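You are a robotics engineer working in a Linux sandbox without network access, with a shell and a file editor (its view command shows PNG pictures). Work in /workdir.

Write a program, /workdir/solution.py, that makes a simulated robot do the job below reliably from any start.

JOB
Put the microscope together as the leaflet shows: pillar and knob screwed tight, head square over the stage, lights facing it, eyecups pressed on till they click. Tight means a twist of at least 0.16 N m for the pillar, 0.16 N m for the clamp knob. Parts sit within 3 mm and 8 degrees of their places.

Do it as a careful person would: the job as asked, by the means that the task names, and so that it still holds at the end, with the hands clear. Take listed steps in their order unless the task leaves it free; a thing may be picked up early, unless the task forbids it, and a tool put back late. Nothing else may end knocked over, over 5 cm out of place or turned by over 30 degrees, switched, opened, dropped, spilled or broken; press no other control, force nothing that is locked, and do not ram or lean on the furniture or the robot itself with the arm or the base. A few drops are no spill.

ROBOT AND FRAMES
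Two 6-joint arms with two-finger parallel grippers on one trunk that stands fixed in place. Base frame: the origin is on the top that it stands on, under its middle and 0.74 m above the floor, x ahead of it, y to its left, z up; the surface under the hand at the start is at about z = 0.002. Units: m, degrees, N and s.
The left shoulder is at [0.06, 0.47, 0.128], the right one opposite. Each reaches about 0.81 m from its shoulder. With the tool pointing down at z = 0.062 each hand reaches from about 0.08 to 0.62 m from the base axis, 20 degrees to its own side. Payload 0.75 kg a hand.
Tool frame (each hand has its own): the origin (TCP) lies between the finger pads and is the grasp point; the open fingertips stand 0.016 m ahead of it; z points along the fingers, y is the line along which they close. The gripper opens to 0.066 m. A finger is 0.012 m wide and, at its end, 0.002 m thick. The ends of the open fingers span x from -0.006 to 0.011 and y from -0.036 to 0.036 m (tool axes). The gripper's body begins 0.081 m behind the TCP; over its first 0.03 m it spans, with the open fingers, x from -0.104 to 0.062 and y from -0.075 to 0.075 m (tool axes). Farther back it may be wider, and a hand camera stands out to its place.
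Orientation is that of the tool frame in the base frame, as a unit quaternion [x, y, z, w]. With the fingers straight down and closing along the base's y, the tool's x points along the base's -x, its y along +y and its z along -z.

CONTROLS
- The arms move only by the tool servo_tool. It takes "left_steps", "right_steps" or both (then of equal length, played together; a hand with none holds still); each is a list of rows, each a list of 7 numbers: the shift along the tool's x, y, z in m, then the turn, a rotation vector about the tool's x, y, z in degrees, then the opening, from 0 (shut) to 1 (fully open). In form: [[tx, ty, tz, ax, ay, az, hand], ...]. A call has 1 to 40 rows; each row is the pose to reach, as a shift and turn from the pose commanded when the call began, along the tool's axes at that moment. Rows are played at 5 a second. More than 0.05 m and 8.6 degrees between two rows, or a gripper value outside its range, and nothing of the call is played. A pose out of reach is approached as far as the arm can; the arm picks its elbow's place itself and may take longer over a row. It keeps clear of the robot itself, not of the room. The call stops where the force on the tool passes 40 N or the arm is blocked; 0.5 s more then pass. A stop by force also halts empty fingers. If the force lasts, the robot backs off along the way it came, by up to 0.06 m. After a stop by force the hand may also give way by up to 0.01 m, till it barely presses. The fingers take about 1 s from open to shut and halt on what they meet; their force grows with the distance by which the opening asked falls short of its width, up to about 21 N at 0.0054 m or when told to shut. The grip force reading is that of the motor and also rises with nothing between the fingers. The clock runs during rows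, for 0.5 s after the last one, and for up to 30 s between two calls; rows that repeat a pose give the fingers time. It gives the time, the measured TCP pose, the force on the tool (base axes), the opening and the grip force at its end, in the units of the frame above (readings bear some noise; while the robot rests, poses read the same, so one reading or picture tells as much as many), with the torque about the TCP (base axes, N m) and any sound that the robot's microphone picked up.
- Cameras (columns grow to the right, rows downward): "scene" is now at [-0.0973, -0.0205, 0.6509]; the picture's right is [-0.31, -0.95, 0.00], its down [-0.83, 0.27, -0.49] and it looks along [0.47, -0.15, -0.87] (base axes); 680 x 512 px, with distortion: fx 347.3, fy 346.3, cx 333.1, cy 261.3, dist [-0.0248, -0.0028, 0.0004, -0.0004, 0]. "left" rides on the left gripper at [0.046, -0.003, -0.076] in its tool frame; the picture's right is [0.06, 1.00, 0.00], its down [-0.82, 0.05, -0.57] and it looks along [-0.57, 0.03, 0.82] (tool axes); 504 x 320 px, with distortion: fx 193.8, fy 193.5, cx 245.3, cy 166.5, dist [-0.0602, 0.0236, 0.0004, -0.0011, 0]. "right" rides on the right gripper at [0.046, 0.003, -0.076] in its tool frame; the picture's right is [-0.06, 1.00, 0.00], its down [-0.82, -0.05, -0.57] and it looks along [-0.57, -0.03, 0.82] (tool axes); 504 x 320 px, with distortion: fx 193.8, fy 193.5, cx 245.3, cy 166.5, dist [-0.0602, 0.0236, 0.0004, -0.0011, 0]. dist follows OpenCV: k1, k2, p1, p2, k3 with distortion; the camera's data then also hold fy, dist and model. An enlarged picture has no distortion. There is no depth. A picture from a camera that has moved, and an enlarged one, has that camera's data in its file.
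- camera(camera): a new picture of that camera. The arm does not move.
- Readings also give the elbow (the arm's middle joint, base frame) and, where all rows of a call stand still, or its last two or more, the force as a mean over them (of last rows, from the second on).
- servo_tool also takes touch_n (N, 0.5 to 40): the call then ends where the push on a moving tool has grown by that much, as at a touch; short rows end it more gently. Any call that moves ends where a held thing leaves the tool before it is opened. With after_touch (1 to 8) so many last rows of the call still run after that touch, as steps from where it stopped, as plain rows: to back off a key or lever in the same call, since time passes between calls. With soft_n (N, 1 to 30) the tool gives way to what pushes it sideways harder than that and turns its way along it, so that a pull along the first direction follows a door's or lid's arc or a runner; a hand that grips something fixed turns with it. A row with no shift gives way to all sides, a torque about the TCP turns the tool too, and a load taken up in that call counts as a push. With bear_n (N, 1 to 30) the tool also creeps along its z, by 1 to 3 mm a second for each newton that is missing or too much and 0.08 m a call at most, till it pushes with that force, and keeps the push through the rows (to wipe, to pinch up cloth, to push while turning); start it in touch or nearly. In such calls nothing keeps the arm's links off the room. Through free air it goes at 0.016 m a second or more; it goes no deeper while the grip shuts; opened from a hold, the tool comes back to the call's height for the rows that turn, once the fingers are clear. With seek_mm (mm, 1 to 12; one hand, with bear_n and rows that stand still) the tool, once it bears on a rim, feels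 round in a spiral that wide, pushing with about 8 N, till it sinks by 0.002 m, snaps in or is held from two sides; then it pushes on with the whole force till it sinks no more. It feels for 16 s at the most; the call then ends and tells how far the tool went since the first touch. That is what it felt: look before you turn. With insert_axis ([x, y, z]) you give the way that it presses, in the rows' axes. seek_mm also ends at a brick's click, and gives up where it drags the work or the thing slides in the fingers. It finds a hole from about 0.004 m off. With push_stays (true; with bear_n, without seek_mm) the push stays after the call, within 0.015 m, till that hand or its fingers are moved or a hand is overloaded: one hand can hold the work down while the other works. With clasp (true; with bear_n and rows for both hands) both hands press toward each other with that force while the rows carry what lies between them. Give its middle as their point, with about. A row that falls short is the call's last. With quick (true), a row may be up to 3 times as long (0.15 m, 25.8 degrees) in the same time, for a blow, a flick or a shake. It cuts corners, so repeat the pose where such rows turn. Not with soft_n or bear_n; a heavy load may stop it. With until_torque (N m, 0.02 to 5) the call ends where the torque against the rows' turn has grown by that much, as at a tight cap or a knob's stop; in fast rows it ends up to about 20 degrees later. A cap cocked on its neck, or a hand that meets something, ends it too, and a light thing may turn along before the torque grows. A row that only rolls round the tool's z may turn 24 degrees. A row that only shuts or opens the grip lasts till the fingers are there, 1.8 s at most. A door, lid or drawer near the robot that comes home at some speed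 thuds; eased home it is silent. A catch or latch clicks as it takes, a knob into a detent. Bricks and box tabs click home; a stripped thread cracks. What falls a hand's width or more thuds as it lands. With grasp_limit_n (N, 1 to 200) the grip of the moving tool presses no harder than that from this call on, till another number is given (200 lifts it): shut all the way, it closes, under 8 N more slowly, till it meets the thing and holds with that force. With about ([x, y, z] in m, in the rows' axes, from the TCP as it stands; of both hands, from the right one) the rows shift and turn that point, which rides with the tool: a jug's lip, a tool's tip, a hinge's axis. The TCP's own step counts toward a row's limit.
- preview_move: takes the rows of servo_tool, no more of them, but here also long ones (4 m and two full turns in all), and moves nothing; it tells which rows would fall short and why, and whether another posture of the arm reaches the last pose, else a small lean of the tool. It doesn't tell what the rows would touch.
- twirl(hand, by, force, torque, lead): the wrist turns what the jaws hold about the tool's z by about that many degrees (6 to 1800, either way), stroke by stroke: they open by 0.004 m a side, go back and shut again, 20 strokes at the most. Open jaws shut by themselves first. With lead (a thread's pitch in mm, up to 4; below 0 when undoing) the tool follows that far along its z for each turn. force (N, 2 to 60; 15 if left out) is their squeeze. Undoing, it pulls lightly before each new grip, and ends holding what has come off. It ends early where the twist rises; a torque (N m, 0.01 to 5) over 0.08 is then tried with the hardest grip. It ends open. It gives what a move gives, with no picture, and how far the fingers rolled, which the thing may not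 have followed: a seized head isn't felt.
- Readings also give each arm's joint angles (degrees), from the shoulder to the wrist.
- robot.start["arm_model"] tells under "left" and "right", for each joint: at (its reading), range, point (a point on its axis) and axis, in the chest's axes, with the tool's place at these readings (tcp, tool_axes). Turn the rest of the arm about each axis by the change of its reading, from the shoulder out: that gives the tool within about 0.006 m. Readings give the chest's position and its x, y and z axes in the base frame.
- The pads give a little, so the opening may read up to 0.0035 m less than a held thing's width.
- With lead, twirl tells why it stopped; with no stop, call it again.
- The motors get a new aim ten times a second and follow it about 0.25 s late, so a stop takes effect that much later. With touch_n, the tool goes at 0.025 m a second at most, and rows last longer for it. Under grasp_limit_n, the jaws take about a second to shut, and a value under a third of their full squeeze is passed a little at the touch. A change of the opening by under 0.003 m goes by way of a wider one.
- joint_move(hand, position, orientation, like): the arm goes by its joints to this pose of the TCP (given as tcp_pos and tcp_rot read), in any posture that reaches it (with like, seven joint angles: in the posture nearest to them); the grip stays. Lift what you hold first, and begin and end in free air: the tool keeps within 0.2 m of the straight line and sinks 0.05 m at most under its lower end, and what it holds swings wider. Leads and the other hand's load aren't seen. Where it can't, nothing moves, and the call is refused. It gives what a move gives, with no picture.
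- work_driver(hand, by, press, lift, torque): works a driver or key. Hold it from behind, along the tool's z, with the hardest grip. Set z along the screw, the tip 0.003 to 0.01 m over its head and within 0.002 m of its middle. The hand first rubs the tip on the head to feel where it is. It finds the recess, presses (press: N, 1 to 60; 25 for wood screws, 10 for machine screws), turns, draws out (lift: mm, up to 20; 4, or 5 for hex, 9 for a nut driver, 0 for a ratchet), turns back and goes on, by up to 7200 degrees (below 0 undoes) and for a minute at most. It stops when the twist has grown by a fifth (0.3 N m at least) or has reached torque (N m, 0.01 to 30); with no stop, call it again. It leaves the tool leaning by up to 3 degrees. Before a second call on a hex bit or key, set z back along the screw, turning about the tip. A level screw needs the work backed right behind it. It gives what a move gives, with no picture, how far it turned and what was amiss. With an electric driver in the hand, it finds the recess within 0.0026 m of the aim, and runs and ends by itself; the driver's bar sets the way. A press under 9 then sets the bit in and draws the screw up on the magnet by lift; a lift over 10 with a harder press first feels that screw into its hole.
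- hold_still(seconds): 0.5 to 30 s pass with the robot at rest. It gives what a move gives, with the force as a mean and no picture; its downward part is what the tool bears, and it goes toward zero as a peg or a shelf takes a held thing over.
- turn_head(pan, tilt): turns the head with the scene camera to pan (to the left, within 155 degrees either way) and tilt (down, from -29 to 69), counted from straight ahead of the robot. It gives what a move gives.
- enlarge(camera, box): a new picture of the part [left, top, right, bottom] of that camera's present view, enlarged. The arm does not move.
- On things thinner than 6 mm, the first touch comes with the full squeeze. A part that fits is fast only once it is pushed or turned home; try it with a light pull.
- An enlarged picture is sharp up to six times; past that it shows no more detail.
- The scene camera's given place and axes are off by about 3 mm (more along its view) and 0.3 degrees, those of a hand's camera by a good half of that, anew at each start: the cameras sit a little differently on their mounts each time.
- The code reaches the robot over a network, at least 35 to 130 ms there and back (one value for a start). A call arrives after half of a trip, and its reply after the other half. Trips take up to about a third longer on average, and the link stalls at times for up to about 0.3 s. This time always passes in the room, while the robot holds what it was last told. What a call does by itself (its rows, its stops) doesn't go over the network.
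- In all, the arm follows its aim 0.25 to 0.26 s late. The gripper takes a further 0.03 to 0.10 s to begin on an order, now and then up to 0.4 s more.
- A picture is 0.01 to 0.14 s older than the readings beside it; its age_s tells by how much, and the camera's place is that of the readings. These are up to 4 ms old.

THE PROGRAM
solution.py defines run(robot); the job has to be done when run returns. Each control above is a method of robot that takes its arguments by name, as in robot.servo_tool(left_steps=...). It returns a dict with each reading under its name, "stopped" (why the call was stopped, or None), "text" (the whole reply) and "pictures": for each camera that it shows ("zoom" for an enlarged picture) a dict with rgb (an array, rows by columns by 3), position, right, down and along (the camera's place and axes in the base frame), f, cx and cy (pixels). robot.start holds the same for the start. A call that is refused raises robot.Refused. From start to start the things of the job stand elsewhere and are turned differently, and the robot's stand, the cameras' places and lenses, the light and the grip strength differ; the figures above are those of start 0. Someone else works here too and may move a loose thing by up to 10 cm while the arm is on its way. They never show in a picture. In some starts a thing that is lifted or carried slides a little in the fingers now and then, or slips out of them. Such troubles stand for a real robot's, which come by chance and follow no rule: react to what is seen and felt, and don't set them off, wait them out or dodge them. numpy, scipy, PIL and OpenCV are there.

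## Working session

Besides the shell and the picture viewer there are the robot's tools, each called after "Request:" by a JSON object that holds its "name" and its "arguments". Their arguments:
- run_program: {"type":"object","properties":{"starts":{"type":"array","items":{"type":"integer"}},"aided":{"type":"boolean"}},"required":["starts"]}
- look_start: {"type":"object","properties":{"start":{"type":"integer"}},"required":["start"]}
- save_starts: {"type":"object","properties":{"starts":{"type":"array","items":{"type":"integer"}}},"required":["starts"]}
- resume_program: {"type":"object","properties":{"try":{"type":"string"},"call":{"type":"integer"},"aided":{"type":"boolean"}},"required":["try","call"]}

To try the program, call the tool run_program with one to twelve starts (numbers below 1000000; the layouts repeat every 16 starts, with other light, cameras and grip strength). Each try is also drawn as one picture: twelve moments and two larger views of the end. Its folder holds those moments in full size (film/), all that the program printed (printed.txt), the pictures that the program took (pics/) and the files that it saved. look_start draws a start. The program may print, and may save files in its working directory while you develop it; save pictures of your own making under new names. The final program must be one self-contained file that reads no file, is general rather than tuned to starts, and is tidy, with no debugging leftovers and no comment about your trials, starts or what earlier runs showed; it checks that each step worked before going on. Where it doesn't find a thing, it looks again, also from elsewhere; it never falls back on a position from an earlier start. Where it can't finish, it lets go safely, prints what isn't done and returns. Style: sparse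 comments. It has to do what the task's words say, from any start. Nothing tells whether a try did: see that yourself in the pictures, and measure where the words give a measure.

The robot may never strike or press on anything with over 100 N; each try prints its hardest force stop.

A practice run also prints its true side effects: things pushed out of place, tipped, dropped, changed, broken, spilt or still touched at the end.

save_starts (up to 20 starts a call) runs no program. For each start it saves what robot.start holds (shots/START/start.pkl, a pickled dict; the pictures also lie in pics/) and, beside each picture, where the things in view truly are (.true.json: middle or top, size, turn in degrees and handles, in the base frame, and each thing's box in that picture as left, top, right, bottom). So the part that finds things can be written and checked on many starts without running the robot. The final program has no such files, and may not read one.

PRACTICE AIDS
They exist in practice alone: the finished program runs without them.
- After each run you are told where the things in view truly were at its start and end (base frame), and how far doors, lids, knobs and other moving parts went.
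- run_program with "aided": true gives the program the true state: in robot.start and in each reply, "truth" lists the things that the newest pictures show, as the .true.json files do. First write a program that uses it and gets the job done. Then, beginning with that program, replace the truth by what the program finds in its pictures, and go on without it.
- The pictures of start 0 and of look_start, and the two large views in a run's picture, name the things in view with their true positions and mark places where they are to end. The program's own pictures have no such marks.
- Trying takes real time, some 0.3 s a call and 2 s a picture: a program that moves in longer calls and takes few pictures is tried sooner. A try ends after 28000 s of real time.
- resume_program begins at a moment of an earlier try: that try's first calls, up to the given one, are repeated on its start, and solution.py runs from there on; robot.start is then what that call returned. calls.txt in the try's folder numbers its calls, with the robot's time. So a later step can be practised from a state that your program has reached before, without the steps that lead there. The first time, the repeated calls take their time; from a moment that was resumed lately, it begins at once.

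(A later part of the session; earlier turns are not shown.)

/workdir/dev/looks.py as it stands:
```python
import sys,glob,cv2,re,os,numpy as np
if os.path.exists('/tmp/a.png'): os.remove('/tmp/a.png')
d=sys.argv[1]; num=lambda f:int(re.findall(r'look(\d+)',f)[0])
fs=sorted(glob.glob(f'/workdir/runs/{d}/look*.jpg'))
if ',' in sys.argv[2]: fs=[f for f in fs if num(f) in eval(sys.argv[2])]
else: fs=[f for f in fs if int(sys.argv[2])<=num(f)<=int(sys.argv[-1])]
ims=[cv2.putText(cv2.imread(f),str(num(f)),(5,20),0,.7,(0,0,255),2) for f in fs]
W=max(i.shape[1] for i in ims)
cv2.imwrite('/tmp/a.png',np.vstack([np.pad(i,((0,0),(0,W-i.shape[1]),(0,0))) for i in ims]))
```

```bash
cd /workdir; awk -F'[][ ]' '$2>=473 && $2<=790' runs/020_start2/log.txt | grep -v "glide\|truth base" | cut -c1-250 | grep -v "^  File\|^    " | head -120; python dev/looks.py 020_start2 690 730
```

```text
[473 629s]       truth knob est-true [ 2.6  0.7 -1.3] true [0.314, -0.191, 0.176] yaw -80.0 (est -91.9) tilt 0 (est 1.0) [0.164, 0.188]
[473 629s] fasten ('knob', array([-0. , -0.1,  0.8]), array([1., 0.])) 
[473 629s] ==== STEP head
[473 629s] plan head at [ 332.8 -359.6   52.8] cost 0.78 direct True right lean 0.0 depth 6.5 open 66 q [ 20.5  -4.  124.7   2.7  61.    3.6] -> [ 58.6  -7.3 106.6   2.2  81.9 -29. ] end [ 219.7 -192.6  107.4] 
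[479 639s]   look r hand [-2.4 -0.2 -0.8] [ 0.1 -0.1 -0. ] | head q=0.94 [-0.5 -0.1 -0.2] [-0.1  0.1 -0. ]
[482 641s]   look r hand [ 0.1 -0.6 -0.6] [ 0.1 -0.2 -0. ] | head q=0.92 [ 0.  -0.1 -0.1] [-0.   0.1  0. ]
[485 646s] pick head width 54.7 of 55.0 
[491 654s]   look r hand [ 1.  -2.5  0.6] [ 0.2  0.2 -0.2] | head q=0.82 [-0.3 -0.2  0. ] [-0.   0.1 -0.1] | bracket q=0.65 [-0.5 -0.   0.4] [-0.  -0.3 -0.3] | base q=0.72 [ 0.4 -0.1  0. ] [-0.  0. -0.]
[495 657s]   look r hand [ 0.3 -1.  -0.6] [0.  0.1 0. ] | head q=0.81 [-0.1 -0.  -0. ] [ 0.  -0.1  0. ] | bracket q=0.70 [ 0.  -0.2  0.1] [-0.1 -0.1  0. ] | base q=0.71 [ 0.1 -0.   0. ] [-0. -0. -0.]
[495 657s]   before lower: in hand [ 0.3 -0.3 74.6] [-0.2 -0. ]
[496 657s]       truth head est-true [ 2.7 -0.1  0.7] true [0.217, -0.194, 0.207] yaw 91.0 (est 90.7) tilt 1 (est 0.5) [0.155, 0.259]
[499 663s]     > servo_tool {'bear_n': 5} F [1.66, 2.93, -2.42] Tq [-0.01, 0.05, -0.07] w 0.0547 | 
[500 665s]     > servo_tool {'bear_n': 5} F [0.54, 1.88, -2.64] Tq [-0.06, -0.02, -0.05] w 0.0547 | 
[501 666s]     > servo_tool {'bear_n': 5} F [0.32, 1.41, -2.34] Tq [-0.06, 0.0, -0.09] w 0.0547 | 
[502 668s]     > servo_tool {'bear_n': 5} F [-0.92, 0.7, 2.53] Tq [-0.33, -0.19, -0.14] w 0.0547 | 
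[503 670s]     > servo_tool {'bear_n': 5} F [-0.28, 0.92, 2.9] Tq [-0.04, -0.19, -0.07] w 0.0547 | 
[503 670s] lower 2.3 
[509 674s]   look r hand [-0.  -1.3 -0.2] [ 0.1 -0.   0. ] | head q=0.66 [ 1.7  0.8 -0.3] [ 0.4 -0.3 -0.8] | base q=0.66 [-0.3 -0.   0. ] [ 0.  -0.   0.1]
[509 674s] RECOVER Trouble('the head does not sit right') 
[510 677s]     > hold_still {'seconds': 0.5} F [0.02, -0.3, -2.63] Tq [0.09, 0.02, 0.02] w 0.0661 | 
[514 682s]     > hold_still {'seconds': 0.5} F [-1.51, -2.65, -2.43] Tq [0.03, -0.08, 0.03] w 0.0661 | 
[525 687s] review missing [] 
[525 687s] ==== STEP head
[525 687s] plan head at [ 219.5 -194.6  159.5] cost 1.43 direct True right lean 7.5 depth 6.5 open 66 q [ 56.  -11.6 111.5   6.   75.5 146.8] -> [ 55.9 -10.9 110.8   6.5  76.  147.2] end [ 219.8 -192.2  108. ] 
[530 692s]   look r hand [ 1.1  0.7 -0.7] [-0.5  0.1  0.1] | head q=0.92 [ 0.1  0.2 -0. ] [ 0.1 -0.   0. ]
[533 696s]   look r hand [ 0.3  0.3 -0.1] [-0.2  0.1 -0. ] | head q=0.91 [-0.1  0.2 -0. ] [0.1 0.1 0. ]
[536 701s] pick head width 54.9 of 55.0 cpu 3
[542 706s]   look r hand [0.5 0.4 0.7] [-0.1  0.1 -0. ] | head q=0.80 [ 0.1 -0.1  0.4] [-0.1  0.2  0. ] | bracket q=0.63 [ 2.4 -0.3  0.9] [0.1 0.4 1.5] | base q=0.71 [ 0.  -0.1  0. ] [ 0.  -0.   0.1]
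[546 709s]   look r hand [ 0.6 -0.2 -0.2] [-0.1  0.1  0. ] | head q=0.80 [ 0.2 -0.   0. ] [-0.   0.1  0.1] | bracket q=0.70 [ 0.3 -0.2 -0. ] [-0.3 -0.   0.2] | base q=0.70 [0.1 0.1 0. ] [-0.  -0.  -0.1]
[546 709s]   before lower: in hand [-8.9 -0.2 74.3] [ 7.4 -0.1]
[547 709s]       truth head est-true [2.5 1.2 0.7] true [0.217, -0.197, 0.206] yaw 93.0 (est 92.8) tilt 1 (est 0.6) [0.154, 0.258]
[551 715s]     > servo_tool {'bear_n': 5} F [1.16, 3.7, -2.41] Tq [-0.05, 0.11, -0.1] w 0.0549 | 
[552 717s]     > servo_tool {'bear_n': 5} F [0.41, 2.53, -2.4] Tq [-0.06, 0.12, -0.04] w 0.0549 | 
[553 719s]     > servo_tool {'bear_n': 5} F [0.15, 2.0, -2.84] Tq [-0.09, 0.12, -0.06] w 0.0549 | 
[554 720s]     > servo_tool {'bear_n': 5} F [-0.86, 0.72, -1.42] Tq [-0.22, 0.03, -0.12] w 0.0549 | 
[555 722s]     > servo_tool {'bear_n': 5} F [-1.75, 0.15, 3.32] Tq [-0.25, -0.03, -0.05] w 0.0549 | 
[555 722s] lower 1.4 
[561 726s]   look r hand [ 0.5 -0.  -0.3] [ 0. -0. -0.] | head q=0.92 [ 0.5  0.8 -0.1] [ 0.4 -0.9 -0.5] | base q=0.65 [-0.2 -0.   0. ] [0. 0. 0.]
[562 726s]       truth head est-true [2.6 1.6 0.6] true [0.217, -0.198, 0.159] yaw 93.0 (est 92.5) tilt 1 (est 0.9) [0.107, 0.211]
[562 726s] fasten ('head', array([1.4, 1.1, 1.3]), array([ 0.9, -0.4])) 
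[562 726s] ==== STEP eyepiece
[562 726s] plan eyepiece at [ 228.4 -361.2   20.5] cost 0.67 direct True right lean 7.5 depth 6.0 open 45 q [ 28.3 -10.1 141.2   4.9  58.7  14.8] -> [ 52.   -9.7 100.3   6.2  96.5  38.2] end [ 220.4 -227.5  194.3] 
[568 736s]   look r hand [-0.3 -1.8  0.6] [-0.  -0.1 -0.4] | eyepiece q=0.95 [ 0.4 -0.2 -0.3] [-0.1 -0.9 -3.1]
[571 738s]   look r hand [-0.5 -0.2 -0.7] [-0.   0.1 -0.1] | eyepiece q=0.95 [ 0.4 -0.2 -0.1] [-0.3 -0.5  3.8]
[575 745s] pick eyepiece width 28.7 of 29.4 
[580 750s]   look r hand [-1.1  0.3 -0.5] [ 0.1 -0.4  0.3] | eyepiece q=0.95 [ 1.  -0.1 -1.4] [-0.3  0.7 -0.1] | head q=0.89 [-0.  -0.1  0.1] [0.2 0.  0. ] | base q=0.61 [-0.2 -0.3  0. ] [-0.   0.   0.1]
[584 753s]   look r hand [-0.5 -0.9 -0. ] [ 0.1 -0.   0.2] | eyepiece q=0.97 [ 0.1 -0.  -0.1] [0.  0.1 0. ] | head q=0.86 [-0.1 -0.1 -0.4] [-0.   0.1 -0. ] | base q=0.57 [0.2 0.1 0. ] [0. 0. 0.]
[584 753s]   before lower: in hand [-1.6 -0.1 35.5] [ 6.7 -0.3]
[585 753s]       truth eyepiece est-true [2.9 0.3 0.8] true [0.217, -0.228, 0.239] yaw 127.0 (est 18.1) tilt 1 (est 1.0) [0.219, 0.259]
[589 761s]     > servo_tool {'bear_n': 5} F [3.39, 4.88, 2.01] Tq [-0.08, 0.05, -0.06] w 0.0287 | 
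[590 762s]     > servo_tool {'bear_n': 5} F [2.22, 3.13, 4.29] Tq [-0.2, 0.04, -0.09] w 0.0287 | 
[591 764s]     > servo_tool {'bear_n': 5} F [1.59, 2.42, 7.1] Tq [-0.11, 0.0, -0.08] w 0.0287 | 
[591 764s] lower -0.0 
[597 768s]   look r hand [-0.2 -0.7 -0. ] [0.  0.  0.1] | eyepiece q=0.51 [ 0.   1.2 -0. ] [1.2 1.1 0.2] | base q=0.67 [0.1 0.2 0. ] [0. 0. 0.]
[598 768s]       truth eyepiece est-true [1.7 1.9 0.5] true [0.218, -0.23, 0.211] yaw 127.0 (est 18.0) tilt 1 (est 0.2) [0.191, 0.231]
[598 768s] fasten ('eyepiece', array([-0.4,  0.5, -0.1]), array([1., 0.])) 
[598 768s] ==== STEP eyepiece
[598 768s] plan eyepiece at [417.5 -29.9  20.6] cost 1.66 direct True right lean 15.0 depth 6.0 open 45 q [  50.9   38.5   69.8   -1.4   60.1 -158.7] -> [52.1 -5.7 97.2 17.  88.3 97.2] end [ 217.3 -165.7  194.3] 
[604 780s]   look r hand [ 1.   0.1 -1.2] [-0.1  0.2  0.2] | eyepiece q=0.99 [ 0.8  0.  -0.1] [ 0.3 -1.5 -0.8]
[607 782s]   look r hand [ 1.4 -0.   0. ] [ 0.   0.1 -0. ] | eyepiece q=0.98 [0. 0. 0.] [-0.2 -0.1  1.3]
[612 788s] pick eyepiece width 28.1 of 29.4 
[619 802s]   look r hand [-0.2 -0.4  0.1] [-0.3  0.2  0. ] | eyepiece q=0.97 [-0.3 -0.  -0.8] [-0.  -0.3 -0. ] | head q=0.64 [ 0.7  0.1 -0.3] [ 0.1 -0.2  0.1] | base q=0.67 [-0.2 -0.1  0. ] [ 0.   0.  -0.1]
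[623 805s]   look r hand [-0.2  0.2 -1.3] [-0.1  0.   0.1] | eyepiece q=0.96 [-0.1 -0.2  0.1] [ 0.1 -0.   0. ] | head q=0.62 [ 0.4  0.2 -0.1] [-0.1 -0.2  0.2] | base q=0.65 [0.  0.1 0. ] [ 0.   0.  -0.1]
[623 805s] RECOVER Trouble('the eyepiece sits badly in the fingers') 
[624 809s]     > hold_still {'seconds': 0.5} F [0.92, 1.19, 0.05] Tq [-0.02, -0.04, -0.1] w 0.0281 | 
[627 814s]     > hold_still {'seconds': 0.5} F [-1.35, -2.66, -2.65] Tq [0.01, -0.05, 0.05] w 0.0281 | 
[638 818s] review missing [] 
[638 818s] ==== STEP eyepiece
[638 818s] aside eyepiece at [ 264.9 -558.   288. ] right lean 15.0 depth 6.0 open 45  -> [  3.1   3.  128.1  -0.2  65.3  -6.9] end [ 300. -460.    2.] 
[643 822s]   look r hand [-0.2 -1.5 -0.1] [-0.1  0.4  0.2] | eyepiece q=0.98 [-0.8 -0.1  0.3] [ 0.2 -0.7  0.1]
[643 822s]   before lower: in hand [-3.  -0.3 31.4] [15.1  0.3]
[644 822s]       truth eyepiece est-true [ 1.6 -0.8 -2. ] true [0.298, -0.461, 0.043] yaw -139.0 (est 15.1) tilt 1 (est 0.3) [0.023, 0.063]
[647 828s]     > servo_tool {'bear_n': 2} F [0.57, -0.54, 4.19] Tq [0.02, 0.06, 0.04] w 0.0281 | 
[647 828s] lower -2.1 
[653 832s]   look r hand [-0.  -0.2  0.9] [ 0.1 -0.2  0. ] | eyepiece q=0.98 [ 0.1 -0.6 -0. ] [-0.6 -0.1  5.7]
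[654 832s]       truth eyepiece est-true [ 1.7 -0.2 -2.6] true [0.299, -0.458, 0.022] yaw -139.0 (est 20.9) tilt 0 (est 0.9) [0.002, 0.042]
[654 832s] set_down None 
[654 832s] ==== STEP eyepiece
[654 832s] plan eyepiece at [ 300.7 -458.2   19.4] cost 0.71 direct True right lean 7.5 depth 6.0 open 45 q [ -0.8  -3.2 134.    5.7  57.7  24.9] -> [57.7 -1.4 91.3  7.9 95.4 58.9] end [ 217.6 -165.9  193.7] 
[659 836s]   look r hand [-0.5  0.4 -0.2] [-0.2  0.1 -0.2] | eyepiece q=0.96 [ 0.1  0.  -0. ] [ 0.1 -0.1 -1.2]
[662 838s]   look r hand [-0.1 -0.2 -0.3] [-0.   0.1 -0.1] | eyepiece q=0.96 [0.  0.1 0.1] [-0.1 -0.1  2.3]
[666 843s] pick eyepiece width 28.4 of 29.4 
[672 851s]   look r hand [-1.1 -0.7  0.2] [ 0.3 -0.3 -0.1] | eyepiece q=0.95 [ 1.4 -0.2 -1.6] [-0.1  1.  -0. ] | head q=0.84 [ 0.3 -0.   0.1] [0.  0.1 0.3] | base q=0.60 [-0.1 -0.1  0. ] [0. 0. 0.]
[676 854s]   look r hand [-0.3 -0.5 -0.5] [-0.1 -0.   0.1] | eyepiece q=0.97 [0. 0. 0.] [-0.  0.  0.] | head q=0.95 [ 0.3  0.1 -0. ] [0.  0.2 0.2] | base q=0.57 [-0.1  0.1 -0. ] [-0.  0. -0.]
[676 854s]   before lower: in hand [-1.9 -0.2 34.6] [ 6.6 -0.1]
[677 854s]       truth eyepiece est-true [2.7 0.9 0.1] true [0.215, -0.169, 0.237] yaw -113.0 (est 3.2) tilt 1 (est 0.8) [0.217, 0.257]
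[680 861s]     > servo_tool {'bear_n': 5} F [2.36, 3.33, 1.8] Tq [-0.04, 0.06, -0.02] w 0.0284 | 
[681 862s]     > servo_tool {'bear_n': 5} F [2.11, 2.74, 4.59] Tq [-0.01, -0.05, -0.03] w 0.0284 | 
[682 864s]     > servo_tool {'bear_n': 5} F [1.45, 2.62, 7.21] Tq [-0.15, -0.04, -0.02] w 0.0284 | 
[682 864s] lower 0.4 
[688 868s]   look r hand [-0.2 -0.4  0. ] [-0.1  0.   0.1] | eyepiece q=0.96 [-0.6  1.  -0.4] [ 1.2 -0.   1.4] | base q=0.68 [ 0.1 -0.1 -0. ] [ 0.  0. -0.]
[689 868s]       truth eyepiece est-true [2.7 1.  0.4] true [0.214, -0.168, 0.211] yaw -113.0 (est 3.9) tilt 1 (est 0.8) [0.191, 0.232]
[689 868s] fasten ('eyepiece', array([ 0.2,  0.4, -0.1]), array([0.6, 0. ])) 
[689 868s] ==== STEP eyecup
[689 868s] plan eyecup at [  80.1 -163.    10.3] cost 0.73 direct True right lean -7.5 depth 8.0 open 54 q [ 85.1  -0.1 133.5   1.   40.8  13.5] -> [ 52.3 -17.9 104.8   5.6  88.3 -22.5] end [ 220.  -229.3  226.4] 
[694 875s]   look r hand [ 0.3 -2.4 -0.4] [ 0.2  0.4 -0.2] | eyecup q=0.96 [-0.2 -0.  -0.2] [-0.2  0.3 -8.6]
[697 878s]   look r hand [-0.2 -0.8 -0.3] [ 0.1 -0.1  0.1] | eyecup q=0.89 [0. 0. 0.] [ 0.1 -0.1 -2.8]
[701 883s] pick eyecup width 34.2 of 38.0 
[706 889s]   look r hand [-0.6 -1.1 -0. ] [ 0.  -0.   0.1] | eyecup q=0.59 [-1.  -0.1 -0.6] [-0.1  0.3  0. ] | eyepiece q=0.92 [ 0.  -0.2 -0.1] [-0.1 -0.4 -0. ] | base q=0.82 [-0.1 -0.3  0. ] [-0.  -0.   0.1]
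[710 893s]   look r hand [ 0.4 -1.  -0.7] [ 0.1 -0.1  0. ] | eyecup q=0.63 [-0.1  0.   0. ] [-0.   0.1 -0. ] | eyepiece q=0.87 [ 0.2 -0.1 -0.1] [-0.1 -0.3 -0. ] | base q=0.81 [ 0.2 -0.   0. ] [ 0.  -0.   0.1]
[710 893s]   before lower: in hand [ 0.8 -0.1 21. ] [-8.  -0.1]
[711 893s]       truth eyecup est-true [ 2.9  1.2 -0.1] true [0.216, -0.232, 0.248] yaw 35.0 (est 78.4) tilt 1 (est 0.6) [0.238, 0.257]
[716 901s]     > servo_tool {'bear_n': 5} F [-1.9, -0.14, 7.23] Tq [-0.13, -0.02, -0.08] w 0.0341 | heard: snap
[717 903s]     > servo_tool {'bear_n': 5} F [-2.27, -0.41, 7.33] Tq [0.04, -0.06, -0.07] w 0.0341 | 
[717 903s] lower 0.6 
[718 904s]     > servo_tool {'bear_n': 10} F [-2.19, -0.47, 11.51] Tq [-0.16, 0.0, -0.08] w 0.0341 | 
[719 906s]     > servo_tool {'bear_n': 15} F [-2.8, -0.82, 15.82] Tq [-0.05, -0.04, -0.09] w 0.033 | 
[720 908s]     > servo_tool {'bear_n': 20} F [-3.56, -1.58, 20.02] Tq [-0.11, -0.03, -0.11] w 0.032 | 
[721 909s]     > servo_tool {'bear_n': 25} F [-4.56, -2.33, 26.27] Tq [-0.08, -0.05, -0.06] w 0.0318 | 
[721 909s] click False 
[727 913s]   look r hand [ 0.2 -0.8  0.5] [ 0.1 -0.   0. ] | eyecup q=0.57 [-1.8 -5.5  4.1] [-2.   1.2 -0.9] | base q=0.83 [-0.1  0.1 -0. ] [0. 0. 0.]
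[727 913s] RECOVER Trouble('the eyecup is not fast yet') 
[728 917s]     > hold_still {'seconds': 0.5} F [-2.32, -2.06, -2.56] Tq [0.09, 0.0, -0.02] w 0.0537 | 
[732 921s]     > hold_still {'seconds': 0.5} F [-2.58, -2.38, -3.61] Tq [0.05, -0.03, 0.02] w 0.0537 | 
[743 925s] review missing [] 
[743 925s] ==== STEP eyecup
[749 931s]   look r hand [-0.3 -0.1 -0. ] [-0.1 -0.2 -0. ] | eyecup q=0.71 [-0.2 -0.   0.3] [ 0.  -0.2 -0. ]
[752 935s]   look r hand [-0.1 -0.7 -0.4] [-0.  -0.1  0. ] | eyecup q=0.65 [ 0.1 -0.  -0. ] [-0.1  0.1  0. ]
[756 942s] pick eyecup width 34.5 of 38.0 cpu 5
[757 943s]     > servo_tool {'bear_n': 10} F [1.33, 1.63, 10.24] Tq [-0.11, 0.09, 0.02] w 0.0342 | 
```

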